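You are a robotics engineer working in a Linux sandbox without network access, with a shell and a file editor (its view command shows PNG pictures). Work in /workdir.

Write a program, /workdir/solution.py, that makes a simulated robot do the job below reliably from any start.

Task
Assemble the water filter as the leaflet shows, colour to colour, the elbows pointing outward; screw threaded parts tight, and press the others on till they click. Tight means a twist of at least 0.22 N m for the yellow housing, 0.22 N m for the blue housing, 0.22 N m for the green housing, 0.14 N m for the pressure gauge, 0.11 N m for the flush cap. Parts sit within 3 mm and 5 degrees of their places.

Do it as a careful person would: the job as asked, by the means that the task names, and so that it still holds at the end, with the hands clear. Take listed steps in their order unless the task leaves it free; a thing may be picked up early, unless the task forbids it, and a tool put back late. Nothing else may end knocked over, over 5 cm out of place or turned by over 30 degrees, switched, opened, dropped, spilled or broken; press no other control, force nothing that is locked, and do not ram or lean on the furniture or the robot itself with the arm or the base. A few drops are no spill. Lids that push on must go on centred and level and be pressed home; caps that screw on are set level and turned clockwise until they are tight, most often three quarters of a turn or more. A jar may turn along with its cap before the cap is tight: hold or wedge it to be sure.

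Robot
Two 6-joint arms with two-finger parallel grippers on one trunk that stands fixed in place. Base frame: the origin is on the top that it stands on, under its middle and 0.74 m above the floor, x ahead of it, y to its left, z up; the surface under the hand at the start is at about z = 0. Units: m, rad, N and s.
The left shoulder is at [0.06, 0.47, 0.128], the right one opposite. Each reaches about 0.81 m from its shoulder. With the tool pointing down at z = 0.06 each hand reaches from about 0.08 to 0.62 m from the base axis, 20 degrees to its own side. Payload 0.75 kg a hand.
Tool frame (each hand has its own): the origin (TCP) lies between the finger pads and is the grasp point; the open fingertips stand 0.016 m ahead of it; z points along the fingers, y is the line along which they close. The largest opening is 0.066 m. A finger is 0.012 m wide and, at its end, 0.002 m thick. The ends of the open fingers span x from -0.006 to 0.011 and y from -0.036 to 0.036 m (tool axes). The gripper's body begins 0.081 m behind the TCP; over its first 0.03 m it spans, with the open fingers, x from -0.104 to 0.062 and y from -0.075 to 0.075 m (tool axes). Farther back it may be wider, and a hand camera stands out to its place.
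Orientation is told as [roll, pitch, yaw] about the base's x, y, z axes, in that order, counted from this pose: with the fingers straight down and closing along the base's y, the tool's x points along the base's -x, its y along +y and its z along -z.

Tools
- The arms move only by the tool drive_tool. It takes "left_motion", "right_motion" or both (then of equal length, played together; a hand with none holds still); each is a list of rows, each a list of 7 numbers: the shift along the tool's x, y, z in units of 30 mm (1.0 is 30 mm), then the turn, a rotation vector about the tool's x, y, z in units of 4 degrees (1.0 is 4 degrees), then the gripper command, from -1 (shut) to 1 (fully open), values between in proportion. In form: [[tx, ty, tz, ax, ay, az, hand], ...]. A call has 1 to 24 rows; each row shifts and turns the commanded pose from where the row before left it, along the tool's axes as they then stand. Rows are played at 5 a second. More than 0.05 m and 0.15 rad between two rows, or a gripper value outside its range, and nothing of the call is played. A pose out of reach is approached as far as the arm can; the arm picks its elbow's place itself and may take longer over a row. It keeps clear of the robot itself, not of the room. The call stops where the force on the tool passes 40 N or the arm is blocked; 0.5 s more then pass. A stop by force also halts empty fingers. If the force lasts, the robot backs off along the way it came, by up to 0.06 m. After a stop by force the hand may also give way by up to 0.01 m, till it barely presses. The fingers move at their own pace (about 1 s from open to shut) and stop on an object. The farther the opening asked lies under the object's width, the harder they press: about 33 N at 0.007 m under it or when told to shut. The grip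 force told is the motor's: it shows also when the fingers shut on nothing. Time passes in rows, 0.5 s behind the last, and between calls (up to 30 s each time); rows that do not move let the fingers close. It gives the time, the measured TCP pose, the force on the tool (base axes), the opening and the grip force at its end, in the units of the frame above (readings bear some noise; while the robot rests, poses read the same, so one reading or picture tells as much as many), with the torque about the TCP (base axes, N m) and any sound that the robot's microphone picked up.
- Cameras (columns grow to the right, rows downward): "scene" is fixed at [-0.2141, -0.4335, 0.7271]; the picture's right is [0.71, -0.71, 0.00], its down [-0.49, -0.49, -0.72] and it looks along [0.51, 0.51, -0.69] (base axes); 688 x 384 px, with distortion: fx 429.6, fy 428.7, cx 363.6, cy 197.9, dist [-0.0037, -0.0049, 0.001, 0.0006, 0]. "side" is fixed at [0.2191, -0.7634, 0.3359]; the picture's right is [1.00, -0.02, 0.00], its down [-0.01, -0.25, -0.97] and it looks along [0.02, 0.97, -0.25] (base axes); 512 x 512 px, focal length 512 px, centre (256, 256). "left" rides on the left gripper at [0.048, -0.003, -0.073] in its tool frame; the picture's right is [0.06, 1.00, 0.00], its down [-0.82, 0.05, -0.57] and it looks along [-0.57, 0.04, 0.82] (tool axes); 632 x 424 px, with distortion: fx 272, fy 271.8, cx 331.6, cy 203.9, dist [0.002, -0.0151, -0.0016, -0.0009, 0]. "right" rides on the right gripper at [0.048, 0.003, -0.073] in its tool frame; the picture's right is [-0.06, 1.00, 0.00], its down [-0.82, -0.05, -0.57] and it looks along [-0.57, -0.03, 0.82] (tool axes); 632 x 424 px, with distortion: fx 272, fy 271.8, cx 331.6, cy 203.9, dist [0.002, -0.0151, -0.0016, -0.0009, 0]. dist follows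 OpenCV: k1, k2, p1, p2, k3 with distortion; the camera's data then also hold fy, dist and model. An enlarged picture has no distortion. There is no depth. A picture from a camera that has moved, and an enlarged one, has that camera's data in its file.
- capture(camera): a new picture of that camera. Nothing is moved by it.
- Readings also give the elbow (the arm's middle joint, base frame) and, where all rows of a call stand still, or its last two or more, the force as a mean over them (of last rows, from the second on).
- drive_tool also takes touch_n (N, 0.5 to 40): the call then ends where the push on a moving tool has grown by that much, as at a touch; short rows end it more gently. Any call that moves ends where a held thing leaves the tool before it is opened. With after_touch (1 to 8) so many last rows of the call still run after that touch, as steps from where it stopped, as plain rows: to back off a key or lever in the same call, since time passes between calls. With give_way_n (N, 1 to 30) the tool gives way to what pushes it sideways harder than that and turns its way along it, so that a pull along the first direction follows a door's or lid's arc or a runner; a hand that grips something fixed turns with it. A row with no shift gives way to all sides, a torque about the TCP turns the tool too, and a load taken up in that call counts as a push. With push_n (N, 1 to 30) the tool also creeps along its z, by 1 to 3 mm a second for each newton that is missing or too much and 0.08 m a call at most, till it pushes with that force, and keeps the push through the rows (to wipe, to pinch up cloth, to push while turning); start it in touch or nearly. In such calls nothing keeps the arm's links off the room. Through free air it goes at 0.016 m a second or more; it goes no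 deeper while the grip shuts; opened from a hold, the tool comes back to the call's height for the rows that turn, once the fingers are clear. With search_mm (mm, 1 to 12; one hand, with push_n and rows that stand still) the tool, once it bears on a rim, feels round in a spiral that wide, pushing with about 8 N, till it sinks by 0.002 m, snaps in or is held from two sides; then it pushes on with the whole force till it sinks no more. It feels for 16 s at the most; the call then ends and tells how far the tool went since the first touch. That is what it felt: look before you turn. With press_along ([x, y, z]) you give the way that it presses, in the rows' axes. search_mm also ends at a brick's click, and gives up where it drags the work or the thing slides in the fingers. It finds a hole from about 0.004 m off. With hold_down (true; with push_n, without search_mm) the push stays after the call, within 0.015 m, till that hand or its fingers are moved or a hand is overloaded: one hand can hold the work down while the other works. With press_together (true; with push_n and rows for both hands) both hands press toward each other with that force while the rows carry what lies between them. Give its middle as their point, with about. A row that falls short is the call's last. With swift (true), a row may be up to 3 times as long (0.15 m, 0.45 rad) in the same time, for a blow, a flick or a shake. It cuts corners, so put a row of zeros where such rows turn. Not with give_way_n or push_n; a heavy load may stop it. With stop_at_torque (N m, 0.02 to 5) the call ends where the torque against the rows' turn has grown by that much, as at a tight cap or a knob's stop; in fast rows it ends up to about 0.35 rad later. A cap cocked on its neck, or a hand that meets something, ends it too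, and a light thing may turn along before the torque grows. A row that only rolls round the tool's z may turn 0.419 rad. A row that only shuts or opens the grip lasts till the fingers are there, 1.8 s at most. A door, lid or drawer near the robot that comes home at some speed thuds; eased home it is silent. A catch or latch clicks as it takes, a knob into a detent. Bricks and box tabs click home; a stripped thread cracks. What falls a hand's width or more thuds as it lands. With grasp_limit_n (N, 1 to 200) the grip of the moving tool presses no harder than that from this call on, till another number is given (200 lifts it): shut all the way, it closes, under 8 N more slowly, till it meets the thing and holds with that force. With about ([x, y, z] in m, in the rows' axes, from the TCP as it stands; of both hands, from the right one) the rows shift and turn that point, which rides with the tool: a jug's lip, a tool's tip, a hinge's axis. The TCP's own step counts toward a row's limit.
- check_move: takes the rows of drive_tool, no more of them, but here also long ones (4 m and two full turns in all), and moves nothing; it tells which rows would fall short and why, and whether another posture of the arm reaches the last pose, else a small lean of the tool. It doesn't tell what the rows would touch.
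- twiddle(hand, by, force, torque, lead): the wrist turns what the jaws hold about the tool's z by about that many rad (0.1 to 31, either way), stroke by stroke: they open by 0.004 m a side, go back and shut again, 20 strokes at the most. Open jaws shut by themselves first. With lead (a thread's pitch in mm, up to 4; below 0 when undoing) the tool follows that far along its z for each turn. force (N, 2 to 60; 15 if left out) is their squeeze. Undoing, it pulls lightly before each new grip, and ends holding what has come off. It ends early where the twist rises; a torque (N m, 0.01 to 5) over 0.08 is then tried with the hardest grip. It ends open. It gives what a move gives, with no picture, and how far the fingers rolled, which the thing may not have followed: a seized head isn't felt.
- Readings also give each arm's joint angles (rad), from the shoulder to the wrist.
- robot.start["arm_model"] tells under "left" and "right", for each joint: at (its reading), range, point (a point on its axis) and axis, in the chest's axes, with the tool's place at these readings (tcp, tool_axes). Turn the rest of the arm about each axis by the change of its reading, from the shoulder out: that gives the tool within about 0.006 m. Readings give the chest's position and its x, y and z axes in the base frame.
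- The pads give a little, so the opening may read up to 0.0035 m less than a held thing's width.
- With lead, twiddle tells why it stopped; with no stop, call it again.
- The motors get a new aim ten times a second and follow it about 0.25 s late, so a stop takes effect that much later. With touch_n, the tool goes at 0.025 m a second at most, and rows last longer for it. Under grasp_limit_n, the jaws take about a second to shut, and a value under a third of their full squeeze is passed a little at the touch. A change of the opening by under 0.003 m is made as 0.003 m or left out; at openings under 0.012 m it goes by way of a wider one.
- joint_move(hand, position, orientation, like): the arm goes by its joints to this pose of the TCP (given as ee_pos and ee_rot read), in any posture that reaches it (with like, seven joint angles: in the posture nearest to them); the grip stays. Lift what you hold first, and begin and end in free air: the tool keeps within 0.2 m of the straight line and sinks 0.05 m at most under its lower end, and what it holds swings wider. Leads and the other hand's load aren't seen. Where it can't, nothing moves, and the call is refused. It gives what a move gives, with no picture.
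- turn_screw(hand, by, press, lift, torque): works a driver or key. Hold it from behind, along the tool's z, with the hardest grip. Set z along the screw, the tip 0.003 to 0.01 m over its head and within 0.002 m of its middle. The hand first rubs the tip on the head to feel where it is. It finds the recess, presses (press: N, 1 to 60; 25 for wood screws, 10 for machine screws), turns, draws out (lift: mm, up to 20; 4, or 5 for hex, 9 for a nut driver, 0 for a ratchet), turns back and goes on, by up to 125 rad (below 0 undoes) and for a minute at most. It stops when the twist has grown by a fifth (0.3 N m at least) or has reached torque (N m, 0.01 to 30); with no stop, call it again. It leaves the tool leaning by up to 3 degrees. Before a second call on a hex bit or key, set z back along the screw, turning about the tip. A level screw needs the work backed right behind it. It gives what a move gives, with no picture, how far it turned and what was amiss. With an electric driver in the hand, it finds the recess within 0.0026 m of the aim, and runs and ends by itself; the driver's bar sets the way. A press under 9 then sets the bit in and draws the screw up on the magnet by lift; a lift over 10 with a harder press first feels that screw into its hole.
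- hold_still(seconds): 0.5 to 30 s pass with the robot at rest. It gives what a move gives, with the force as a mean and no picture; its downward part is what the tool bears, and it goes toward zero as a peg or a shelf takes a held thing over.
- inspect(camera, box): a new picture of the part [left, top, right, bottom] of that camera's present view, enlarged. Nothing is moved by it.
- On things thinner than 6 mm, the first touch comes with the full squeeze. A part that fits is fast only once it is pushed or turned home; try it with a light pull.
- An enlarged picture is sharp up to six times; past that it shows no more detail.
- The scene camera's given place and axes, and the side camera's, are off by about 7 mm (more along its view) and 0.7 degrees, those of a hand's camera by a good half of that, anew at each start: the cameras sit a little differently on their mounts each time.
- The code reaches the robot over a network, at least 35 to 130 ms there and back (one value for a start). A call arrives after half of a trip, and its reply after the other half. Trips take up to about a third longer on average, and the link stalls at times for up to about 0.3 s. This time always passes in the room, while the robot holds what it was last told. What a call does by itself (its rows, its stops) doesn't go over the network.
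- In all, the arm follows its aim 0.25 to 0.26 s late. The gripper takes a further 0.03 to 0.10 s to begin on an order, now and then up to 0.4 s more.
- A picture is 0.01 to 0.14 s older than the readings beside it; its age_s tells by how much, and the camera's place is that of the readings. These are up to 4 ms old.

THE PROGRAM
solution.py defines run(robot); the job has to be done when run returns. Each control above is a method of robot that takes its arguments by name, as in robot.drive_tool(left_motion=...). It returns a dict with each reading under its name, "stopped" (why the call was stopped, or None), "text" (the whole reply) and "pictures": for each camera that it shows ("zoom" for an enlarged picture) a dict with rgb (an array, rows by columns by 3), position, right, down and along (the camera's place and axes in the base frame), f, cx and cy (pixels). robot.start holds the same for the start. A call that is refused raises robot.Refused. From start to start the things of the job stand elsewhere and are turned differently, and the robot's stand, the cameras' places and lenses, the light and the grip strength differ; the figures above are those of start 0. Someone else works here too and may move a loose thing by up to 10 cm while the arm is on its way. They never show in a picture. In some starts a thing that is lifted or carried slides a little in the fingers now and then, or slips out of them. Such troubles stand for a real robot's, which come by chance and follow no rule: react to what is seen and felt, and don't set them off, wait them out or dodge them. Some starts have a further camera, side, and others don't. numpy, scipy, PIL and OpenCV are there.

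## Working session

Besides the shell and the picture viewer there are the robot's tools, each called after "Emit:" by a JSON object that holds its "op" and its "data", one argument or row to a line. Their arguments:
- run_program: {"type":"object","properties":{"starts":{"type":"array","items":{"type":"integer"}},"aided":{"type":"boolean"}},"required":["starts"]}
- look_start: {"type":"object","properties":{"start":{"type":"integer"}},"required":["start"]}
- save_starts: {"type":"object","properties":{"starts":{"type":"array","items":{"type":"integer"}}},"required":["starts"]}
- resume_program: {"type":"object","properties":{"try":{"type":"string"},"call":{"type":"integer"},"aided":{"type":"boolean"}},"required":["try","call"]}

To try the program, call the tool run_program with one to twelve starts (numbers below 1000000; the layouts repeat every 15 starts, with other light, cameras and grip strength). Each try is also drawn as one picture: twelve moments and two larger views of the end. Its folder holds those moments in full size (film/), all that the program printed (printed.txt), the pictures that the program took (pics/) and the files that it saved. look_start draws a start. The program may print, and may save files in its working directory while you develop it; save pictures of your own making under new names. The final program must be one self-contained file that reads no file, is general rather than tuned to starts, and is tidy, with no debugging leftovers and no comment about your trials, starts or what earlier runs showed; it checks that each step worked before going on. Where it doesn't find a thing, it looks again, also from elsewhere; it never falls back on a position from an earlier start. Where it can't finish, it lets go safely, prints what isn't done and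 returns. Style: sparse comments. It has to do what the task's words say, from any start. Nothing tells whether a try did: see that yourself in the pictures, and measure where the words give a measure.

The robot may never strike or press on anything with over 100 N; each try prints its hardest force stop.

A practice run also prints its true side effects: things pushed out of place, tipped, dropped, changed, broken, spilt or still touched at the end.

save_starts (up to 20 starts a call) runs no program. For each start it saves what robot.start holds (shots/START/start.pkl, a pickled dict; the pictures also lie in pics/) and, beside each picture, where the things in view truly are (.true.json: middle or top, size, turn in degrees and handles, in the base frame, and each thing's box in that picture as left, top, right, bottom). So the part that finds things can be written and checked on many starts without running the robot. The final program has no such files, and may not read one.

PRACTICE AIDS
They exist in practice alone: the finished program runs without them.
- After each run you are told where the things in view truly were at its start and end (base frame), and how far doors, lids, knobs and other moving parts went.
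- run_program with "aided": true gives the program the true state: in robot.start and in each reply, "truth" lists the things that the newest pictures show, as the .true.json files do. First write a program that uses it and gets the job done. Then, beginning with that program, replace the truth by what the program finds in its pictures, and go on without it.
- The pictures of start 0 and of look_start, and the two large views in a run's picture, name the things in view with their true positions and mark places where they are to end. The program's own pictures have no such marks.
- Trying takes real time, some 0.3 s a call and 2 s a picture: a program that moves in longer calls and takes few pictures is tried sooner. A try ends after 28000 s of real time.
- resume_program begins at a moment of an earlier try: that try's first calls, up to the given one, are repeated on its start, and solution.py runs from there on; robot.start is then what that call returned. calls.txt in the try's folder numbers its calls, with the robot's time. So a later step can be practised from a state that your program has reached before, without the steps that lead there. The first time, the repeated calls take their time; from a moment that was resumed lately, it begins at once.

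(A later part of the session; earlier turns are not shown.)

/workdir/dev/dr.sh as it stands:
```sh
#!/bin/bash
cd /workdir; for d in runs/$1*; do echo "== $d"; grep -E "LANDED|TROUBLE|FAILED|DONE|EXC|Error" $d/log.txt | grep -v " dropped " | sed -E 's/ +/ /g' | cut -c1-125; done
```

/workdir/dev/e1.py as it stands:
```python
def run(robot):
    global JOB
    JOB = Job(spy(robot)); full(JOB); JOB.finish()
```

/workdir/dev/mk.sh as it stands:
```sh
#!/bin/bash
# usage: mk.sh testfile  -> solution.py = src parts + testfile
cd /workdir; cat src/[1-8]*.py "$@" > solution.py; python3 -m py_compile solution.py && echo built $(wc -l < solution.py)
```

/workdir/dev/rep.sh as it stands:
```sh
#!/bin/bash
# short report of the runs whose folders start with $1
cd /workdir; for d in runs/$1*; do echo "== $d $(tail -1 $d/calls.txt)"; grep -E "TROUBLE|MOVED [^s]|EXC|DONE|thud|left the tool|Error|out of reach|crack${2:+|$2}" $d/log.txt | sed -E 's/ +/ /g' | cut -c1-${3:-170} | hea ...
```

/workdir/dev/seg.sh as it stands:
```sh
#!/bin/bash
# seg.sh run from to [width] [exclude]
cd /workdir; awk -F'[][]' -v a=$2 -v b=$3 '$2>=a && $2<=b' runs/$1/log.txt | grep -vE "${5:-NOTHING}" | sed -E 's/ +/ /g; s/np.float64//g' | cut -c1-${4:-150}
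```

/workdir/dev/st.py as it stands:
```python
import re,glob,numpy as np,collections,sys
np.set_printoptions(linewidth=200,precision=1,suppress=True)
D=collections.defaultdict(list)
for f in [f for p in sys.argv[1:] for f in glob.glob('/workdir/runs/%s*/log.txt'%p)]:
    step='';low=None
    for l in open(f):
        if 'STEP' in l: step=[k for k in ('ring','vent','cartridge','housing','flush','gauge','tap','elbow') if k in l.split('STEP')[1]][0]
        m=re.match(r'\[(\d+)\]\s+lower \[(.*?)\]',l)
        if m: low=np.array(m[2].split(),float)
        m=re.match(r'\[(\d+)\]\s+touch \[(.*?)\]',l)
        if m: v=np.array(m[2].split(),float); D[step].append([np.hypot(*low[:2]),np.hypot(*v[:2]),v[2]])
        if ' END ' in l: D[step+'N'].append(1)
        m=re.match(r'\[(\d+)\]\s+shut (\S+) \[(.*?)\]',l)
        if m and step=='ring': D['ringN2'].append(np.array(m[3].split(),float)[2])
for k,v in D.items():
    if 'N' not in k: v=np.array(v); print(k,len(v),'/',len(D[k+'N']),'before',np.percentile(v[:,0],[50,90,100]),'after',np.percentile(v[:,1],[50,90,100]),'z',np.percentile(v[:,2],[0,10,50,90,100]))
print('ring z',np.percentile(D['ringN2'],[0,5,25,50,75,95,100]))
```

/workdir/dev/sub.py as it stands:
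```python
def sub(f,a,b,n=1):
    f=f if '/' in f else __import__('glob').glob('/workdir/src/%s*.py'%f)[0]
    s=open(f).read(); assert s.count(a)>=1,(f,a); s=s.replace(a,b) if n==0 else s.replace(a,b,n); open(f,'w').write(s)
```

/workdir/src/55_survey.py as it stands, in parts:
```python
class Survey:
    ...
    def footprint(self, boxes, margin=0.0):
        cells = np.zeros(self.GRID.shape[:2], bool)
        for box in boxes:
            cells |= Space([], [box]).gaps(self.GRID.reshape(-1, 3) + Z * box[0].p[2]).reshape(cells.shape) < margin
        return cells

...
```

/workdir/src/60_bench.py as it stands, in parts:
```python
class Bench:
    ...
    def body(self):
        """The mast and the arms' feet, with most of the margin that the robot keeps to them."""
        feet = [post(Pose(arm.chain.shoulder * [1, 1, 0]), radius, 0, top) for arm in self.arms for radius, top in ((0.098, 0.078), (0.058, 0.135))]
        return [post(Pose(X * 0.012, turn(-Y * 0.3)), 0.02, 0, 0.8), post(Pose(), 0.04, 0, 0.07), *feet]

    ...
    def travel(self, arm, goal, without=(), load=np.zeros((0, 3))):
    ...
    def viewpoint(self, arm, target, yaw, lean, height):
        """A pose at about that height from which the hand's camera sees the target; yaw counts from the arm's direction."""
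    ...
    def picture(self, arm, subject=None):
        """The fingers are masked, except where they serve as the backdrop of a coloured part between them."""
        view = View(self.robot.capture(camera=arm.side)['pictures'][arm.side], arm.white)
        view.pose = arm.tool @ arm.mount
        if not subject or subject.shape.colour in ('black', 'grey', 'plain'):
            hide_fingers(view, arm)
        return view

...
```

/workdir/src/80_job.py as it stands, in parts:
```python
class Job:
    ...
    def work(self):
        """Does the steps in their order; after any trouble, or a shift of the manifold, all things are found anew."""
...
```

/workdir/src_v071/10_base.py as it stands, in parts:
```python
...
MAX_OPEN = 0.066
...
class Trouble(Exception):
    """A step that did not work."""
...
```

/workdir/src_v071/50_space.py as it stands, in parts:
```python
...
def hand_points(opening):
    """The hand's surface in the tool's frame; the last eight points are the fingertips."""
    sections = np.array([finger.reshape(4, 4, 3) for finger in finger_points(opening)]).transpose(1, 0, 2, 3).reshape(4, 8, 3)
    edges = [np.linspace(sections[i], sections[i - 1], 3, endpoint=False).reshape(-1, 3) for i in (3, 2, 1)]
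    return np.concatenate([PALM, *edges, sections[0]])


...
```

```bash
cd /workdir && dev/dr.sh 078; grep -h UPSIDE runs/078*/log.txt
```

```text
== runs/078_start31
[104] LANDED [([0.204, 0.293, 0.016], 180)]
[423] LANDED [([0.186, 0.073, 0.016], 0)]
[501] LANDED [([0.15, 0.132, 0.016], 180)]
[795] LANDED [([0.268, 0.032, 0.054], 65)]
[922] TROUBLE pressure gauge it was not found [([0.268, 0.032, 0.054], -74.0, 65)]
[1036] TROUBLE pressure gauge no hand gets a grip on it [([0.268, 0.032, 0.054], -74.0, 65)]
[1158] TROUBLE pressure gauge it was not found [([0.268, 0.032, 0.054], -74.0, 65)]
[1286] TROUBLE pressure gauge it was not found [([0.268, 0.032, 0.054], -74.0, 65)]
[1408] TROUBLE pressure gauge no hand gets a grip on it [([0.268, 0.032, 0.054], -74.0, 65)]
[1533] TROUBLE pressure gauge it was not found [([0.268, 0.032, 0.054], -74.0, 65)]
[1533] DONE False
== runs/078_start32
[103] LANDED [([0.171, 0.327, 0.016], 180)]
== runs/078_start36
[97] LANDED [([0.176, 0.09, 0.02], 90)]
[225] TROUBLE pressure gauge it was not found [([0.176, 0.09, 0.02], -63.0, 90)]
[350] TROUBLE pressure gauge it was not found [([0.176, 0.09, 0.02], -63.0, 90)]
[553] TROUBLE pressure gauge it is not where it was [([0.176, 0.09, 0.02], -63.0, 90)]
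[751] TROUBLE pressure gauge no hand gets a grip on it [([0.176, 0.09, 0.02], -63.0, 90)]
[880] TROUBLE pressure gauge it was not found [([0.176, 0.09, 0.02], -63.0, 90)]
[1067] TROUBLE pressure gauge no hand gets a grip on it [([0.176, 0.09, 0.02], -63.0, 90)]
[1067] DONE False
== runs/078_start38
[111] LANDED [([0.273, 0.086, 0.052], 180)]
[278] TROUBLE pressure gauge no hand gets a grip on it [([0.273, 0.086, 0.052], -2.0, 180)]
[403] TROUBLE pressure gauge it was not found [([0.273, 0.086, 0.052], -2.0, 180)]
[525] TROUBLE pressure gauge it was not found [([0.273, 0.086, 0.052], -2.0, 180)]
[654] TROUBLE pressure gauge it was not found [([0.273, 0.086, 0.052], -2.0, 180)]
[779] TROUBLE pressure gauge it was not found [([0.273, 0.086, 0.052], -2.0, 180)]
[903] TROUBLE pressure gauge it was not found [([0.273, 0.086, 0.052], -2.0, 180)]
[903] DONE False
[233] UPSIDE [0.204, 0.293, 0.016] [0.2  0.29 0.02]
[629] UPSIDE [0.15, 0.132, 0.016] [0.15 0.13 0.02]
[237] UPSIDE [0.273, 0.086, 0.052] [0.   0.05 0.02]
```

```bash
cd /workdir && for a in "078_start36 97 225" "078_start38 111 240" "078_start31 795 922"; do dev/seg.sh $a 112 | grep -E "stray|study" | sed 's/stray pressure gauge//' | awk '/study/{print;next} n++<8{printf "%s", substr($0,6)} n==8{print ""; n++}'; done; dev/seg.sh 078_start32 150 170 330 "stray|found|manif"; cd dev; ls ../runs/078_start3[168]/study*.pkl | sed 's/.*start//' | tr '\n' ' ' | cut -c1-10
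```

```text
  0.55 [166. 84. 0.]  0.5 [326. 92. 36.19]  0.46 [326. 186. 36.19]  0.4 [328. -98. 36.19]  0.37 [ 8. 54. 0.]  0.36 [306. 50. 36.19]  0.34 [568. -82. 0.]  0.33 [28. 48. 0.]
[159] study [(42, 0.49), (57, 0.35), (44, 0.32), (42, 0.27), (26, 0.19)] [161.68 85.64 19.34] 90.0 [([0.176, 0.0
[169] study [(28, 0.17), (26, 0.17), (21, 0.13), (17, 0.11), (10, 0.07)] [324.23 105.68 53.61] 64.0 [([0.176, 0.
[179] study [(69, 0.43), (24, 0.15), (18, 0.11), (6, 0.04), (0, 0.0)] [326.73 183.63 55.66] 90.0 [([0.176, 0.09,
[191] study [(42, 0.26), (23, 0.15), (21, 0.13), (0, 0.0), (0, 0.0)] [328.36 -97.94 55.77] 90.0 [([0.176, 0.09, 
[201] study [(62, 0.55), (44, 0.4), (19, 0.14)] [ 8.25 52.37 19.59] 90.0 [([0.176, 0.09, 0.02], -63.0, 90)]
[211] study [(44, 0.28), (42, 0.27), (38, 0.23), (35, 0.22), (28, 0.2)] [307.32 47.13 53.62] 64.0 [([0.176, 0.09
[225] study [(37, 0.23), (29, 0.18), (20, 0.14), (20, 0.13), (0, 0.0)] [578.24 -74.05 19.86] 90.0 [([0.176, 0.09
  0.52 [328. 180. 34.92]  0.48 [328. 88. 34.92]  0.41 [ 328. -100. 34.92]  0.35 [152. 536. 0.]  0.35 [ 156. -530. 0.]  0.34 [ 6. 54. 0.]  0.33 [308. -58. 34.92]  0.31 [228. 196. 0.]
[170] study [(53, 0.33), (18, 0.12), (17, 0.11), (8, 0.06), (0, 0.0)] [327.19 174.59 54.44] 90.0 [([0.273, 0.086
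[180] study [(34, 0.22), (26, 0.19), (23, 0.14), (8, 0.05), (0, 0.0)] [328.91 89.34 52.33] 64.0 [([0.273, 0.086,
[191] study [(56, 0.35), (20, 0.13), (15, 0.11), (16, 0.1), (0, 0.0)] [ 328.75 -100.62 54.32] 90.0 [([0.273, 0.0
[203] study [(26, 0.29), (30, 0.19), (21, 0.15), (0, 0.0)] [142.58 532.76 19.35] 90.0 [([0.273, 0.086, 0.052], -
[215] study [(44, 0.39), (30, 0.19), (22, 0.16), (10, 0.06)] [ 146.25 -532.25 19.49] 90.0 [([0.273, 0.086, 0.052
[224] study [(57, 0.51), (46, 0.41), (13, 0.09)] [ 4.36 51.2 19.43] 90.0 [([0.273, 0.086, 0.052], -2.0, 180)]
[237] study [(66, 0.41), (57, 0.37), (45, 0.32), (26, 0.16), (14, 0.1)] [312.51 -51.59 52.11] 64.0 [([0.273, 0.0
  0.5 [328. 182. 35.64]  0.49 [328. 90. 35.64]  0.37 [330. -98. 35.64]  0.37 [308. -58. 35.64]  0.34 [532. 148. 0.]  0.34 [ 220. -116. 0.]  0.3 [210. 180. 0.]  0.3 [52. 16. 0.]
[853] study [(63, 0.39), (25, 0.16), (14, 0.09), (2, 0.01), (0, 0.0)] [327.29 181.41 55.1 ] 90.0 [([0.268, 0.032
[863] study [(29, 0.21), (20, 0.13), (20, 0.12), (15, 0.11), (13, 0.08)] [318.88 91.39 53.35] 64.0 [([0.268, 0.0
[875] study [(53, 0.33), (19, 0.14), (18, 0.11), (17, 0.11), (0, 0.0)] [ 329.44 -100.14 55.16] 90.0 [([0.268, 0.
[885] study [(58, 0.38), (53, 0.35), (43, 0.31), (35, 0.25), (35, 0.25)] [311.57 -51.02 51.66] 180.0 [([0.268, 0
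[896] study [(31, 0.22), (27, 0.17), (21, 0.13), (9, 0.1), (10, 0.06)] [541.56 145.51 17.63] 64.0 [([0.268, 0.03
[908] study [(41, 0.26), (38, 0.27), (30, 0.19), (23, 0.15), (18, 0.13)] [ 226.63 -111.42 17.34] 64.0 [([0.268, 
[922] study [(54, 0.34), (39, 0.25), (30, 0.19), (24, 0.17), (21, 0.15)] [211.62 176.95 17.13] 64.0 [([0.268, 0.
[159] drive_tool left hand out of reach, approached as far as the arm can: row 2 (row 2: the arm would meet the robot's body; short by 0.009 m and 0.07 rad)
[161] drive_tool left hand out of reach, approached as far as the arm can: row 1 (row 1: the arm would meet the robot's body; short by 0.006 m and 0.035 rad)
[163] drive_tool left hand out of reach, approached as far as the arm can: row 1 (row 1: the arm would meet the robot's body; short by 0.013 m and 0.07 rad)
[165] drive_tool left hand out of reach, approached as far as the arm can: row 1 (row 1: the arm would meet the robot's body; short by 0.013 m and 0.07 rad)
31/study10
```

```bash
cd /workdir/dev && python3 - <<'EOF'
from sub import sub
sub('10', '''    """A step that did not work."""
''', '''    """A step that did not work."""


class Unreachable(Trouble):
    """A place that the hand does not get to."""
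''')
sub('50', "raise Trouble('no clear way')", "raise Unreachable('no clear way')")
sub('60', "raise Trouble('the hand does not get there')", "raise Unreachable('the hand does not get there')")
sub('60', """hand_points(MAX_OPEN)) > 0.025:
                return pose
        return None
""", """hand_points(MAX_OPEN)) > 0.025:
                return pose
        raise Unreachable('no room for the camera')
""")
sub('60', """        pose = self.viewpoint(arm, np.array(target), yaw * arm.sign, lean, height)
        if pose:
            self.travel(arm, pose)
            return self.picture(arm)
        return None
""", """        try:
            self.travel(arm, self.viewpoint(arm, np.array(target), yaw * arm.sign, lean, height))
        except Unreachable:
            return None
        return self.picture(arm)
""")
sub('60', "best = (0.4, None)", "best = (0.33, None)")
sub('60', "survey.footprint(self.body(), 0.7 * shape.radius)", "survey.footprint(self.body(), 0.003 + shape.radius)")
EOF
cd ..; dev/mk.sh dev/harness.py dev/exp.py dev/e1.py; cp -r src src_v079
```

```text
built 1938
```

Emit:
{"op": "run_program", "data": {
  "starts": [40,41,42,43,44,45,46,47,48,49,50,51],
  "aided": true
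}}

```text
start 40: the program ran to its end; ended at 1667 s after 1043 calls; force stops 0; side effects: none; picture: runs/079_start40/film.png
truly, at the start (base frame, m): seal ring middle [0.433, 0.15, 0.029], turned -97.0 degrees; seal ring middle [0.422, 0.063, 0.029], turned -97.0 degrees; seal ring middle [0.412, -0.025, 0.029], turned -97.0 degrees; yellow cartridge middle [0.464, 0.27, 0.05], turned -82.0 degrees; yellow housing middle [0.452, -0.29, 0.063], turned -73.0 degrees; vent cap middle [0.131, -0.096, 0.009], turned -127.0 degrees; blue cartridge middle [0.412, 0.405, 0.05], turned -122.0 degrees; blue housing middle [0.411, -0.2, 0.063], turned -108.0 degrees; vent cap middle [0.287, -0.232, 0.009], turned -113.0 degrees; green cartridge middle [0.387, 0.237, 0.05], turned -90.0 degrees; green housing middle [0.306, -0.173, 0.063], turned -83.0 degrees; vent cap middle [0.128, -0.303, 0.009], turned -87.0 degrees; orange elbow middle [0.32, 0.239, 0.019], turned -176.0 degrees; teal elbow middle [0.318, 0.344, 0.019], turned -19.0 degrees; tap grip middle [0.158, 0.273, 0.015], turned -27.0 degrees; pressure gauge middle [0.232, 0.326, 0.016], turned -91.0 degrees
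truly, at the end (base frame, m): seal ring middle [0.312, 0.132, 0.038], turned -140.0 degrees; seal ring middle [0.313, 0.04, 0.038], turned -155.0 degrees; seal ring middle [0.312, -0.053, 0.038], turned -26.0 degrees; yellow cartridge middle [0.312, 0.132, 0.087], turned -111.0 degrees; yellow housing middle [0.312, 0.132, 0.103], turned 144.0 degrees; vent cap middle [0.312, 0.132, 0.165], turned -96.0 degrees; blue cartridge middle [0.312, 0.04, 0.086], turned -165.0 degrees; blue housing middle [0.312, 0.04, 0.103], turned 102.0 degrees; vent cap middle [0.312, 0.04, 0.165], turned -98.0 degrees; green cartridge middle [0.312, -0.052, 0.086], turned -151.0 degrees; green housing middle [0.312, -0.052, 0.103], turned 81.0 degrees; vent cap middle [0.312, -0.052, 0.165], turned -89.0 degrees; orange elbow middle [0.24, 0.17, 0.055], turned -89.0 degrees; teal elbow middle [0.24, -0.09, 0.055], turned -92.0 degrees; tap grip middle [0.24, 0.102, 0.051], turned 89.0 degrees; pressure gauge middle [0.24, 0.04, 0.052], turned -4.0 degrees
The filter is assembled.

start 41: the program ran to its end; ended at 1654 s after 1041 calls; force stops 0; side effects: none; picture: runs/079_start41/film.png
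truly, at the start (base frame, m): seal ring middle [0.417, 0.123, 0.029], turned -76.0 degrees; seal ring middle [0.438, 0.037, 0.029], turned -76.0 degrees; seal ring middle [0.459, -0.048, 0.029], turned -76.0 degrees; yellow cartridge middle [0.504, 0.203, 0.05], turned -103.0 degrees; yellow housing middle [0.51, -0.256, 0.063], turned -69.0 degrees; vent cap middle [0.297, -0.182, 0.009], turned -77.0 degrees; blue cartridge middle [0.48, 0.348, 0.05], turned -106.0 degrees; blue housing middle [0.463, -0.146, 0.063], turned -63.0 degrees; vent cap middle [0.289, -0.236, 0.009], turned -114.0 degrees; green cartridge middle [0.444, 0.224, 0.05], turned -72.0 degrees; green housing middle [0.37, -0.222, 0.063], turned -118.0 degrees; vent cap middle [0.204, -0.166, 0.009], turned -70.0 degrees; orange elbow middle [0.357, 0.248, 0.019], turned -151.0 degrees; teal elbow middle [0.376, 0.367, 0.019], turned 9.0 degrees; tap grip middle [0.218, 0.286, 0.015], turned -31.0 degrees; pressure gauge middle [0.111, 0.269, 0.016], turned -75.0 degrees
truly, at the end (base frame, m): seal ring middle [0.312, 0.132, 0.038], turned -139.0 degrees; seal ring middle [0.312, 0.04, 0.038], turned -150.0 degrees; seal ring middle [0.311, -0.051, 0.038], turned -32.0 degrees; yellow cartridge middle [0.312, 0.133, 0.086], turned -133.0 degrees; yellow housing middle [0.312, 0.133, 0.103], turned 157.0 degrees; vent cap middle [0.312, 0.133, 0.165], turned -36.0 degrees; blue cartridge middle [0.312, 0.041, 0.086], turned -150.0 degrees; blue housing middle [0.312, 0.041, 0.103], turned 131.0 degrees; vent cap middle [0.312, -0.051, 0.165], turned -99.0 degrees; green cartridge middle [0.312, -0.051, 0.086], turned -147.0 degrees; green housing middle [0.312, -0.051, 0.103], turned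 60.0 degrees; vent cap middle [0.312, 0.041, 0.165], turned -63.0 degrees; orange elbow middle [0.24, 0.171, 0.055], turned -90.0 degrees; teal elbow middle [0.24, -0.089, 0.055], turned -92.0 degrees; tap grip middle [0.24, 0.103, 0.051], turned 90.0 degrees; pressure gauge middle [0.24, 0.041, 0.052], turned 42.0 degrees
blue housing: something is in the way
The filter is assembled.

start 42: the program ran to its end; ended at 1687 s after 1054 calls; force stops 0; side effects: none; picture: runs/079_start42/film.png
truly, at the start (base frame, m): seal ring middle [0.407, 0.108, 0.029], turned -84.0 degrees; seal ring middle [0.416, 0.02, 0.029], turned -84.0 degrees; seal ring middle [0.425, -0.068, 0.029], turned -84.0 degrees; yellow cartridge middle [0.387, 0.294, 0.05], turned -90.0 degrees; yellow housing middle [0.501, -0.281, 0.063], turned -108.0 degrees; vent cap middle [0.113, -0.05, 0.009], turned -96.0 degrees; blue cartridge middle [0.45, 0.347, 0.05], turned -78.0 degrees; blue housing middle [0.409, -0.157, 0.063], turned -79.0 degrees; vent cap middle [0.199, -0.168, 0.009], turned -110.0 degrees; green cartridge middle [0.442, 0.234, 0.05], turned -120.0 degrees; green housing middle [0.31, -0.216, 0.063], turned -112.0 degrees; vent cap middle [0.148, -0.158, 0.009], turned -81.0 degrees; orange elbow middle [0.264, 0.307, 0.019], turned -178.0 degrees; teal elbow middle [0.301, 0.383, 0.019], turned -7.0 degrees; tap grip middle [0.32, 0.244, 0.015], turned 16.0 degrees; pressure gauge middle [0.141, 0.196, 0.016], turned -112.0 degrees
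truly, at the end (base frame, m): seal ring middle [0.312, 0.134, 0.038], turned -141.0 degrees; seal ring middle [0.312, 0.041, 0.038], turned -159.0 degrees; seal ring middle [0.312, -0.05, 0.038], turned -34.0 degrees; yellow cartridge middle [0.312, 0.133, 0.086], turned -89.0 degrees; yellow housing middle [0.312, 0.133, 0.103], turned 109.0 degrees; vent cap middle [0.312, 0.133, 0.165], turned -63.0 degrees; blue cartridge middle [0.312, 0.041, 0.086], turned -121.0 degrees; blue housing middle [0.312, 0.041, 0.103], turned 118.0 degrees; vent cap middle [0.312, 0.041, 0.165], turned -125.0 degrees; green cartridge middle [0.312, -0.051, 0.086], turned -175.0 degrees; green housing middle [0.312, -0.051, 0.103], turned -21.0 degrees; vent cap middle [0.312, -0.051, 0.165], turned -96.0 degrees; orange elbow middle [0.239, 0.171, 0.055], turned -88.0 degrees; teal elbow middle [0.24, -0.089, 0.055], turned -91.0 degrees; tap grip middle [0.24, 0.103, 0.051], turned 91.0 degrees; pressure gauge middle [0.24, 0.041, 0.052], turned 7.0 degrees
flush cap: it is not where it was
The filter is assembled.

start 43: the program ran to its end; ended at 1519 s after 904 calls; force stops 0; side effects: none; picture: runs/079_start43/film.png
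truly, at the start (base frame, m): seal ring middle [0.421, 0.099, 0.029], turned -82.0 degrees; seal ring middle [0.434, 0.012, 0.029], turned -82.0 degrees; seal ring middle [0.446, -0.075, 0.029], turned -82.0 degrees; yellow cartridge middle [0.333, 0.393, 0.05], turned -97.0 degrees; yellow housing middle [0.548, -0.145, 0.063], turned -52.0 degrees; vent cap middle [0.138, -0.09, 0.009], turned -77.0 degrees; blue cartridge middle [0.261, 0.336, 0.05], turned -122.0 degrees; blue housing middle [0.42, -0.178, 0.063], turned -98.0 degrees; vent cap middle [0.146, -0.15, 0.009], turned -59.0 degrees; green cartridge middle [0.401, 0.24, 0.05], turned -76.0 degrees; green housing middle [0.332, -0.225, 0.063], turned -98.0 degrees; vent cap middle [0.318, -0.16, 0.009], turned -101.0 degrees; orange elbow middle [0.415, 0.172, 0.019], turned -161.0 degrees; teal elbow middle [0.398, 0.335, 0.019], turned 6.0 degrees; tap grip middle [0.161, 0.165, 0.015], turned 12.0 degrees; pressure gauge middle [0.124, 0.26, 0.016], turned -73.0 degrees
truly, at the end (base frame, m): seal ring middle [0.311, 0.131, 0.038], turned -140.0 degrees; seal ring middle [0.312, 0.039, 0.038], turned -154.0 degrees; seal ring middle [0.311, -0.052, 0.038], turned -34.0 degrees; yellow cartridge middle [0.312, 0.132, 0.086], turned -158.0 degrees; yellow housing middle [0.312, 0.132, 0.103], turned -165.0 degrees; vent cap middle [0.312, 0.132, 0.165], turned -47.0 degrees; blue cartridge middle [0.311, 0.04, 0.086], turned -152.0 degrees; blue housing middle [0.311, 0.04, 0.103], turned 127.0 degrees; vent cap middle [0.311, -0.052, 0.165], turned -74.0 degrees; green cartridge middle [0.311, -0.052, 0.086], turned -136.0 degrees; green housing middle [0.311, -0.052, 0.103], turned 67.0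 degrees; vent cap middle [0.311, 0.04, 0.165], turned -86.0 degrees; orange elbow middle [0.24, 0.17, 0.055], turned -89.0 degrees; teal elbow middle [0.239, -0.09, 0.055], turned -92.0 degrees; tap grip middle [0.24, 0.102, 0.051], turned 90.0 degrees; pressure gauge middle [0.239, 0.04, 0.052], turned 44.0 degrees
The filter is assembled.

start 44: the program ran to its end; ended at 1715 s after 1053 calls; force stops 0; side effects: none; picture: runs/079_start44/film.png
truly, at the start (base frame, m): seal ring middle [0.419, 0.086, 0.029], turned -90.0 degrees; seal ring middle [0.42, -0.002, 0.029], turned -90.0 degrees; seal ring middle [0.42, -0.09, 0.029], turned -90.0 degrees; yellow cartridge middle [0.377, 0.339, 0.05], turned -108.0 degrees; yellow housing middle [0.512, -0.228, 0.063], turned -119.0 degrees; vent cap middle [0.141, -0.097, 0.009], turned -60.0 degrees; blue cartridge middle [0.425, 0.394, 0.05], turned -87.0 degrees; blue housing middle [0.424, -0.222, 0.063], turned -87.0 degrees; vent cap middle [0.195, -0.162, 0.009], turned -107.0 degrees; green cartridge middle [0.385, 0.244, 0.05], turned -113.0 degrees; green housing middle [0.338, -0.213, 0.063], turned -110.0 degrees; vent cap middle [0.139, -0.183, 0.009], turned -110.0 degrees; orange elbow middle [0.295, 0.265, 0.019], turned 170.0 degrees; tap grip middle [0.125, 0.131, 0.015], turned -15.0 degrees; pressure gauge middle [0.219, 0.32, 0.016], turned -112.0 degrees; flush cap middle [0.281, 0.392, 0.011], turned -59.0 degrees
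truly, at the end (base frame, m): seal ring middle [0.312, 0.131, 0.038], turned -137.0 degrees; seal ring middle [0.312, 0.039, 0.038], turned -27.0 degrees; seal ring middle [0.311, -0.052, 0.038], turned -35.0 degrees; yellow cartridge middle [0.312, 0.132, 0.086], turned -124.0 degrees; yellow housing middle [0.312, 0.132, 0.103], turned 144.0 degrees; vent cap middle [0.312, 0.132, 0.165], turned -30.0 degrees; blue cartridge middle [0.312, 0.04, 0.086], turned -134.0 degrees; blue housing middle [0.312, 0.04, 0.103], turned 154.0 degrees; vent cap middle [0.312, 0.04, 0.165], turned -107.0 degrees; green cartridge middle [0.312, -0.052, 0.086], turned -174.0 degrees; green housing middle [0.312, -0.052, 0.103], turned 54.0 degrees; vent cap middle [0.312, -0.052, 0.165], turned -131.0 degrees; orange elbow middle [0.24, 0.17, 0.055], turned -90.0 degrees; teal elbow middle [0.24, -0.09, 0.055], turned -92.0 degrees; tap grip middle [0.24, 0.102, 0.051], turned 90.0 degrees; pressure gauge middle [0.24, 0.04, 0.052], turned -25.0 degrees
yellow housing: something is in the way
The filter is assembled.

start 45: the program ran to its end; ended at 1422 s after 953 calls; force stops 0; side effects: none; picture: runs/079_start45/film.png
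truly, at the start (base frame, m): seal ring middle [0.322, 0.096, 0.029], turned -92.0 degrees; seal ring middle [0.318, 0.008, 0.029], turned -92.0 degrees; seal ring middle [0.315, -0.08, 0.029], turned -92.0 degrees; yellow cartridge middle [0.307, 0.317, 0.05], turned -81.0 degrees; yellow housing middle [0.441, -0.24, 0.063], turned -72.0 degrees; vent cap middle [0.102, -0.147, 0.009], turned -88.0 degrees; blue cartridge middle [0.285, 0.393, 0.05], turned -59.0 degrees; blue housing middle [0.333, -0.197, 0.063], turned -58.0 degrees; vent cap middle [0.169, -0.155, 0.009], turned -122.0 degrees; green cartridge middle [0.348, 0.255, 0.05], turned -99.0 degrees; green housing middle [0.239, -0.239, 0.063], turned -88.0 degrees; vent cap middle [0.109, -0.245, 0.009], turned -108.0 degrees; orange elbow middle [0.29, 0.249, 0.019], turned -155.0 degrees; teal elbow middle [0.128, 0.314, 0.019], turned 6.0 degrees; tap grip middle [0.189, 0.277, 0.015], turned -37.0 degrees; pressure gauge middle [0.04, 0.329, 0.016], turned -70.0 degrees
truly, at the end (base frame, m): seal ring middle [0.212, 0.132, 0.038], turned -156.0 degrees; seal ring middle [0.212, 0.04, 0.038], turned -164.0 degrees; seal ring middle [0.211, -0.052, 0.038], turned -19.0 degrees; yellow cartridge middle [0.212, 0.132, 0.086], turned -96.0 degrees; yellow housing middle [0.212, 0.132, 0.103], turned -3.0 degrees; vent cap middle [0.212, 0.04, 0.165], turned -104.0 degrees; blue cartridge middle [0.212, 0.04, 0.086], turned -120.0 degrees; blue housing middle [0.212, 0.04, 0.103], turned 121.0 degrees; vent cap middle [0.212, 0.132, 0.165], turned -137.0 degrees; green cartridge middle [0.211, -0.052, 0.086], turned -130.0 degrees; green housing middle [0.211, -0.052, 0.103], turned 73.0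 degrees; vent cap middle [0.211, -0.052, 0.165], turned -120.0 degrees; orange elbow middle [0.14, 0.17, 0.055], turned -88.0 degrees; teal elbow middle [0.139, -0.09, 0.055], turned -91.0 degrees; tap grip middle [0.14, 0.102, 0.051], turned 90.0 degrees; pressure gauge middle [0.14, 0.04, 0.052], turned -109.0 degrees
The filter is assembled.

start 46: the program ran to its end; ended at 1497 s after 979 calls; force stops 0; side effects: none; picture: runs/079_start46/film.png
truly, at the start (base frame, m): seal ring middle [0.421, 0.106, 0.029], turned -91.0 degrees; seal ring middle [0.42, 0.018, 0.029], turned -91.0 degrees; seal ring middle [0.418, -0.07, 0.029], turned -91.0 degrees; yellow cartridge middle [0.438, 0.328, 0.05], turned -97.0 degrees; yellow housing middle [0.426, -0.273, 0.063], turned -107.0 degrees; vent cap middle [0.155, -0.08, 0.009], turned -75.0 degrees; blue cartridge middle [0.344, 0.391, 0.05], turned -95.0 degrees; blue housing middle [0.437, -0.164, 0.063], turned -84.0 degrees; vent cap middle [0.148, -0.19, 0.009], turned -118.0 degrees; green cartridge middle [0.448, 0.265, 0.05], turned -92.0 degrees; green housing middle [0.318, -0.204, 0.063], turned -99.0 degrees; vent cap middle [0.189, -0.236, 0.009], turned -116.0 degrees; orange elbow middle [0.354, 0.271, 0.019], turned 154.0 degrees; teal elbow middle [0.318, 0.33, 0.019], turned -18.0 degrees; tap grip middle [0.153, 0.207, 0.015], turned -31.0 degrees; pressure gauge middle [0.202, 0.346, 0.016], turned -88.0 degrees
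truly, at the end (base frame, m): seal ring middle [0.312, 0.132, 0.038], turned -139.0 degrees; seal ring middle [0.313, 0.041, 0.038], turned -155.0 degrees; seal ring middle [0.312, -0.052, 0.038], turned -38.0 degrees; yellow cartridge middle [0.312, 0.132, 0.086], turned -81.0 degrees; yellow housing middle [0.312, 0.132, 0.103], turned 139.0 degrees; vent cap middle [0.312, 0.132, 0.165], turned -59.0 degrees; blue cartridge middle [0.312, 0.04, 0.086], turned -139.0 degrees; blue housing middle [0.312, 0.04, 0.103], turned 142.0 degrees; vent cap middle [0.312, 0.04, 0.165], turned -133.0 degrees; green cartridge middle [0.312, -0.052, 0.086], turned -166.0 degrees; green housing middle [0.312, -0.052, 0.103], turned 65.0 degrees; vent cap middle [0.312, -0.052, 0.165], turned -116.0 degrees; orange elbow middle [0.24, 0.17, 0.055], turned -90.0 degrees; teal elbow middle [0.24, -0.09, 0.055], turned -91.0 degrees; tap grip middle [0.24, 0.102, 0.051], turned 91.0 degrees; pressure gauge middle [0.24, 0.04, 0.052], turned 30.0 degrees
The filter is assembled.

start 47: the program ran to its end; ended at 2015 s after 1275 calls; force stops 0; side effects: none; picture: runs/079_start47/film.png
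truly, at the start (base frame, m): seal ring middle [0.428, 0.116, 0.029], turned -91.0 degrees; seal ring middle [0.426, 0.028, 0.029], turned -91.0 degrees; seal ring middle [0.425, -0.06, 0.029], turned -91.0 degrees; yellow cartridge middle [0.397, 0.316, 0.05], turned -78.0 degrees; yellow housing middle [0.453, -0.302, 0.063], turned -56.0 degrees; vent cap middle [0.216, -0.155, 0.009], turned -74.0 degrees; blue cartridge middle [0.488, 0.315, 0.05], turned -90.0 degrees; blue housing middle [0.408, -0.178, 0.063], turned -106.0 degrees; vent cap middle [0.164, -0.188, 0.009], turned -54.0 degrees; green cartridge middle [0.471, 0.259, 0.05], turned -76.0 degrees; green housing middle [0.31, -0.196, 0.063], turned -79.0 degrees; vent cap middle [0.295, -0.311, 0.009], turned -70.0 degrees; orange elbow middle [0.406, 0.228, 0.019], turned 157.0 degrees; teal elbow middle [0.312, 0.316, 0.019], turned 3.0 degrees; tap grip middle [0.228, 0.239, 0.015], turned -12.0 degrees; pressure gauge middle [0.146, 0.249, 0.016], turned -79.0 degrees
truly, at the end (base frame, m): seal ring middle [0.312, 0.131, 0.038], turned -144.0 degrees; seal ring middle [0.313, 0.04, 0.038], turned -154.0 degrees; seal ring middle [0.311, -0.052, 0.038], turned -37.0 degrees; yellow cartridge middle [0.312, 0.132, 0.086], turned -86.0 degrees; yellow housing middle [0.312, 0.132, 0.103], turned 160.0 degrees; vent cap middle [0.312, 0.132, 0.165], turned -44.0 degrees; blue cartridge middle [0.312, 0.04, 0.086], turned -46.0 degrees; blue housing middle [0.312, 0.04, 0.103], turned 104.0 degrees; vent cap middle [0.312, 0.04, 0.165], turned -66.0 degrees; green cartridge middle [0.312, -0.052, 0.086], turned -138.0 degrees; green housing middle [0.312, -0.052, 0.103], turned 85.0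 degrees; vent cap middle [0.312, -0.052, 0.165], turned -56.0 degrees; orange elbow middle [0.24, 0.17, 0.055], turned -88.0 degrees; teal elbow middle [0.239, -0.09, 0.055], turned -92.0 degrees; tap grip middle [0.24, 0.102, 0.051], turned 91.0 degrees; pressure gauge middle [0.24, 0.04, 0.052], turned 155.0 degrees
yellow cartridge: it has slid in the fingers
yellow housing: the hand was stopped
pressure gauge: the hand was stopped
The filter is assembled.

start 48: the program ran to its end; ended at 1733 s after 1054 calls; force stops 0; side effects: none; picture: runs/079_start48/film.png
truly, at the start (base frame, m): seal ring middle [0.407, 0.071, 0.029], turned -89.0 degrees; seal ring middle [0.409, -0.017, 0.029], turned -89.0 degrees; seal ring middle [0.41, -0.105, 0.029], turned -89.0 degrees; yellow cartridge middle [0.378, 0.265, 0.05], turned -91.0 degrees; yellow housing middle [0.448, -0.307, 0.063], turned -109.0 degrees; vent cap middle [0.196, -0.171, 0.009], turned -98.0 degrees; blue cartridge middle [0.511, 0.38, 0.05], turned -69.0 degrees; blue housing middle [0.409, -0.188, 0.063], turned -98.0 degrees; vent cap middle [0.153, -0.207, 0.009], turned -81.0 degrees; green cartridge middle [0.411, 0.198, 0.05], turned -87.0 degrees; green housing middle [0.309, -0.214, 0.063], turned -106.0 degrees; vent cap middle [0.15, -0.283, 0.009], turned -118.0 degrees; orange elbow middle [0.418, 0.143, 0.019], turned 178.0 degrees; teal elbow middle [0.313, 0.256, 0.019], turned -33.0 degrees; tap grip middle [0.227, 0.265, 0.015], turned 19.0 degrees; pressure gauge middle [0.158, 0.226, 0.016], turned -91.0 degrees
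truly, at the end (base frame, m): seal ring middle [0.312, 0.132, 0.038], turned -143.0 degrees; seal ring middle [0.311, 0.04, 0.038], turned -25.0 degrees; seal ring middle [0.311, -0.052, 0.038], turned -33.0 degrees; yellow cartridge middle [0.312, 0.132, 0.087], turned -104.0 degrees; yellow housing middle [0.312, 0.132, 0.103], turned 124.0 degrees; vent cap middle [0.312, 0.132, 0.165], turned -69.0 degrees; blue cartridge middle [0.312, 0.04, 0.086], turned -113.0 degrees; blue housing middle [0.312, 0.04, 0.103], turned 104.0 degrees; vent cap middle [0.312, 0.04, 0.165], turned -55.0 degrees; green cartridge middle [0.311, -0.052, 0.086], turned -132.0 degrees; green housing middle [0.311, -0.052, 0.103], turned 58.0 degrees; vent cap middle [0.311, -0.052, 0.165], turned -117.0 degrees; orange elbow middle [0.24, 0.17, 0.055], turned -89.0 degrees; teal elbow middle [0.239, -0.09, 0.055], turned -90.0 degrees; tap grip middle [0.24, 0.102, 0.051], turned 91.0 degrees; pressure gauge middle [0.24, 0.04, 0.052], turned 25.0 degrees
vent cap on the blue housing: it is not where it was
The filter is assembled.

start 49: the program ran to its end; ended at 1733 s after 1110 calls; force stops 0; side effects: none; picture: runs/079_start49/film.png
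truly, at the start (base frame, m): seal ring middle [0.445, 0.124, 0.029], turned -93.0 degrees; seal ring middle [0.44, 0.036, 0.029], turned -93.0 degrees; seal ring middle [0.436, -0.052, 0.029], turned -93.0 degrees; yellow cartridge middle [0.516, 0.308, 0.05], turned -56.0 degrees; yellow housing middle [0.413, -0.29, 0.063], turned -59.0 degrees; vent cap middle [0.178, -0.155, 0.009], turned -88.0 degrees; blue cartridge middle [0.382, 0.419, 0.05], turned -112.0 degrees; blue housing middle [0.435, -0.158, 0.063], turned -64.0 degrees; vent cap middle [0.207, -0.216, 0.009], turned -75.0 degrees; green cartridge middle [0.403, 0.246, 0.05], turned -118.0 degrees; green housing middle [0.311, -0.192, 0.063], turned -85.0 degrees; vent cap middle [0.149, -0.273, 0.009], turned -57.0 degrees; orange elbow middle [0.337, 0.238, 0.019], turned 174.0 degrees; teal elbow middle [0.273, 0.341, 0.019], turned -7.0 degrees; tap grip middle [0.209, 0.29, 0.015], turned 27.0 degrees; pressure gauge middle [0.144, 0.337, 0.016], turned -117.0 degrees
truly, at the end (base frame, m): seal ring middle [0.312, 0.133, 0.038], turned -139.0 degrees; seal ring middle [0.311, 0.041, 0.038], turned -153.0 degrees; seal ring middle [0.311, -0.051, 0.038], turned -33.0 degrees; yellow cartridge middle [0.312, 0.132, 0.086], turned -86.0 degrees; yellow housing middle [0.312, 0.132, 0.103], turned 172.0 degrees; vent cap middle [0.312, 0.132, 0.165], turned -74.0 degrees; blue cartridge middle [0.312, 0.04, 0.086], turned -161.0 degrees; blue housing middle [0.312, 0.04, 0.103], turned 151.0 degrees; vent cap middle [0.312, 0.04, 0.165], turned -76.0 degrees; green cartridge middle [0.312, -0.052, 0.086], turned -169.0 degrees; green housing middle [0.312, -0.052, 0.103], turned 78.0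 degrees; vent cap middle [0.312, -0.052, 0.165], turned -57.0 degrees; orange elbow middle [0.24, 0.17, 0.055], turned -89.0 degrees; teal elbow middle [0.24, -0.09, 0.055], turned -90.0 degrees; tap grip middle [0.24, 0.102, 0.051], turned 91.0 degrees; pressure gauge middle [0.24, 0.04, 0.052], turned 126.0 degrees
blue housing: it does not go over the cartridge
The filter is assembled.

start 50: the program ran to its end; ended at 1608 s after 1003 calls; force stops 0; side effects: none; picture: runs/079_start50/film.png
truly, at the start (base frame, m): seal ring middle [0.415, 0.117, 0.029], turned -88.0 degrees; seal ring middle [0.417, 0.029, 0.029], turned -88.0 degrees; seal ring middle [0.42, -0.059, 0.029], turned -88.0 degrees; yellow cartridge middle [0.425, 0.337, 0.05], turned -86.0 degrees; yellow housing middle [0.499, -0.182, 0.063], turned -95.0 degrees; vent cap middle [0.139, -0.113, 0.009], turned -117.0 degrees; blue cartridge middle [0.31, 0.397, 0.05], turned -74.0 degrees; blue housing middle [0.41, -0.219, 0.063], turned -107.0 degrees; vent cap middle [0.324, -0.239, 0.009], turned -59.0 degrees; green cartridge middle [0.421, 0.244, 0.05], turned -66.0 degrees; green housing middle [0.313, -0.175, 0.063], turned -112.0 degrees; vent cap middle [0.181, -0.253, 0.009], turned -55.0 degrees; orange elbow middle [0.316, 0.299, 0.019], turned -176.0 degrees; teal elbow middle [0.199, 0.328, 0.019], turned 18.0 degrees; tap grip middle [0.344, 0.241, 0.015], turned 7.0 degrees; pressure gauge middle [0.158, 0.221, 0.016], turned -63.0 degrees
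truly, at the end (base frame, m): seal ring middle [0.312, 0.133, 0.038], turned -159.0 degrees; seal ring middle [0.312, 0.041, 0.038], turned -156.0 degrees; seal ring middle [0.311, -0.051, 0.038], turned -27.0 degrees; yellow cartridge middle [0.312, 0.133, 0.086], turned -130.0 degrees; yellow housing middle [0.312, 0.133, 0.103], turned 132.0 degrees; vent cap middle [0.312, 0.133, 0.165], turned -86.0 degrees; blue cartridge middle [0.312, 0.041, 0.086], turned -117.0 degrees; blue housing middle [0.312, 0.041, 0.103], turned 101.0 degrees; vent cap middle [0.312, 0.041, 0.165], turned -43.0 degrees; green cartridge middle [0.311, -0.051, 0.087], turned -126.0 degrees; green housing middle [0.311, -0.051, 0.103], turned 52.0 degrees; vent cap middle [0.311, -0.051, 0.165], turned -55.0 degrees; orange elbow middle [0.24, 0.172, 0.055], turned -88.0 degrees; teal elbow middle [0.239, -0.088, 0.055], turned -90.0 degrees; tap grip middle [0.24, 0.104, 0.051], turned 87.0 degrees; pressure gauge middle [0.24, 0.042, 0.052], turned 54.0 degrees
The filter is assembled.

start 51: the program ran to its end; ended at 1686 s after 1095 calls; force stops 0; side effects: none; picture: runs/079_start51/film.png
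truly, at the start (base frame, m): seal ring middle [0.422, 0.154, 0.029], turned -77.0 degrees; seal ring middle [0.442, 0.068, 0.029], turned -77.0 degrees; seal ring middle [0.461, -0.018, 0.029], turned -77.0 degrees; yellow cartridge middle [0.403, 0.361, 0.05], turned -109.0 degrees; yellow housing middle [0.545, -0.158, 0.063], turned -74.0 degrees; vent cap middle [0.154, -0.083, 0.009], turned -65.0 degrees; blue cartridge middle [0.264, 0.342, 0.05], turned -124.0 degrees; blue housing middle [0.454, -0.214, 0.063], turned -113.0 degrees; vent cap middle [0.368, -0.246, 0.009], turned -98.0 degrees; green cartridge middle [0.484, 0.233, 0.05], turned -83.0 degrees; green housing middle [0.337, -0.183, 0.063], turned -62.0 degrees; vent cap middle [0.24, -0.167, 0.009], turned -70.0 degrees; orange elbow middle [0.307, 0.28, 0.019], turned -157.0 degrees; teal elbow middle [0.413, 0.257, 0.019], turned 25.0 degrees; tap grip middle [0.16, 0.16, 0.015], turned 11.0 degrees; pressure gauge middle [0.131, 0.238, 0.016], turned -120.0 degrees
truly, at the end (base frame, m): seal ring middle [0.313, 0.132, 0.038], turned -140.0 degrees; seal ring middle [0.312, 0.04, 0.038], turned -153.0 degrees; seal ring middle [0.311, -0.052, 0.038], turned -26.0 degrees; yellow cartridge middle [0.312, 0.132, 0.086], turned -154.0 degrees; yellow housing middle [0.312, 0.132, 0.103], turned 158.0 degrees; vent cap middle [0.312, 0.132, 0.165], turned -49.0 degrees; blue cartridge middle [0.312, 0.04, 0.086], turned -155.0 degrees; blue housing middle [0.312, 0.04, 0.103], turned 112.0 degrees; vent cap middle [0.312, 0.04, 0.165], turned -66.0 degrees; green cartridge middle [0.311, -0.052, 0.086], turned -159.0 degrees; green housing middle [0.311, -0.052, 0.103], turned 103.0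 degrees; vent cap middle [0.311, -0.052, 0.165], turned -56.0 degrees; orange elbow middle [0.24, 0.17, 0.055], turned -90.0 degrees; teal elbow middle [0.239, -0.09, 0.055], turned -89.0 degrees; tap grip middle [0.24, 0.102, 0.051], turned 91.0 degrees; pressure gauge middle [0.24, 0.04, 0.052], turned -3.0 degrees
vent cap on the blue housing: it is not where it was
The filter is assembled.
```

```bash
cd /workdir && dev/rep.sh 079; python3 dev/st.py 079
```

```text
== runs/079_start40 1043 1666.8 s drive_tool
[1042] DONE 17
== runs/079_start41 1041 1654.1 s drive_tool
[331] TROUBLE blue housing something is in the way [([0.467, -0.15, 0.065], -63.0, 5)]
[334] MOVED blue housing [0.463, -0.146, 0.063] 0 by 6.0 hand 443.31
[1040] DONE 17
== runs/079_start42 1054 1686.8 s drive_tool
[528] TROUBLE flush cap it is not where it was []
[1053] DONE 17
== runs/079_start43 904 1518.6 s drive_tool
[903] DONE 17
== runs/079_start44 1053 1714.6 s drive_tool
[280] TROUBLE yellow housing something is in the way [([0.518, -0.236, 0.066], -120.0, 9)]
[283] MOVED yellow housing [0.513, -0.228, 0.063] 0 by 9.43 hand 412.61
[1052] DONE 17
== runs/079_start45 953 1421.8 s drive_tool
[951] DONE 17
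== runs/079_start46 979 1497.4 s drive_tool
[978] DONE 17
== runs/079_start47 1275 2015.3 s drive_tool
[159] TROUBLE yellow cartridge it has slid in the fingers [([0.311, 0.133, 0.105], -111.0, 1)]
[348] drive_tool stopped in row 4 (right hand): the held thing left the tool; the commanded pose is now the measured one stopped in row 4 (right hand): the held thing lef
[350] TROUBLE yellow housing the hand was stopped [([0.132, -0.044, 0.063], -14.0, 0)]
[894] MOVED pressure gauge [0.127, 0.255, 0.018] 65 by 28.72 hand 110.83
[894] drive_tool stopped in row 4 (left hand): the held thing left the tool; the commanded pose is now the measured one stopped in row 4 (left hand): the held thing left 
[896] TROUBLE pressure gauge the hand was stopped [([0.127, 0.255, 0.018], -88.0, 65)]
[1274] DONE 17
== runs/079_start48 1054 1733.3 s drive_tool
[530] MOVED vent cap [0.193, -0.259, 0.009] 2 by 49.24 hand 72.22
[531] MOVED vent cap [0.211, -0.283, 0.009] 0 by 30.0 hand 102.32
[532] TROUBLE vent cap on the blue housing it is not where it was [([0.15, -0.283, 0.009], -118.0, 0)]
[1053] DONE 17
== runs/079_start49 1110 1732.7 s drive_tool
[226] MOVED green cartridge [0.114, 0.059, 0.052] 7 by 345.53 hand 40.1
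[387] TROUBLE blue housing it does not go over the cartridge [([0.312, 0.041, 0.197], 151.0, 2)]
[1109] DONE 17
== runs/079_start50 1003 1608.3 s drive_tool
[1001] DONE 17
== runs/079_start51 1095 1686.1 s drive_tool
[491] MOVED vent cap [0.227, -0.222, 0.009] 0 by 56.52 hand 65.26
[492] TROUBLE vent cap on the blue housing it is not where it was [([0.226, -0.223, 0.009], -67.0, 0)]
[493] MOVED vent cap [0.218, -0.259, 0.009] 0 by 36.88 hand 97.79
[1093] DONE 17
cartridge 37 / 36 before [0.6 0.8 1.2] after [0.5 0.9 1.8] z [12.6 13.9 14.9 16.3 18.1]
housing 36 / 36 before [0.5 0.8 1.6] after [1.3 2.2 2.9] z [ 5.6  6.2  7.4  9.3 16.9]
vent 37 / 36 before [0.5 0.8 0.9] after [0.5 1.1 1.9] z [3.7 6.1 7.5 8.8 9.3]
flush 18 / 12 before [0.5 0.9 1.9] after [0.8 1.5 2.2] z [ 6.7  8.3 10.5 11.6 12.4]
gauge 16 / 12 before [0.5 0.6 0.8] after [0.6 1.1 1.1] z [ 6.8  7.7  9.8 11.5 11.8]
tap 12 / 12 before [0.6 0.7 0.7] after [0.4 0.6 0.6] z [ 8.6  8.7  9.5  9.8 10.2]
elbow 24 / 24 before [0.3 0.6 0.8] after [0.7 1.  1.6] z [ 8.9  9.6 10.5 11.3 11.8]
ring z [-4.2 -3.6 -2.6 -1.4 -0.7  0.1  1. ]
```

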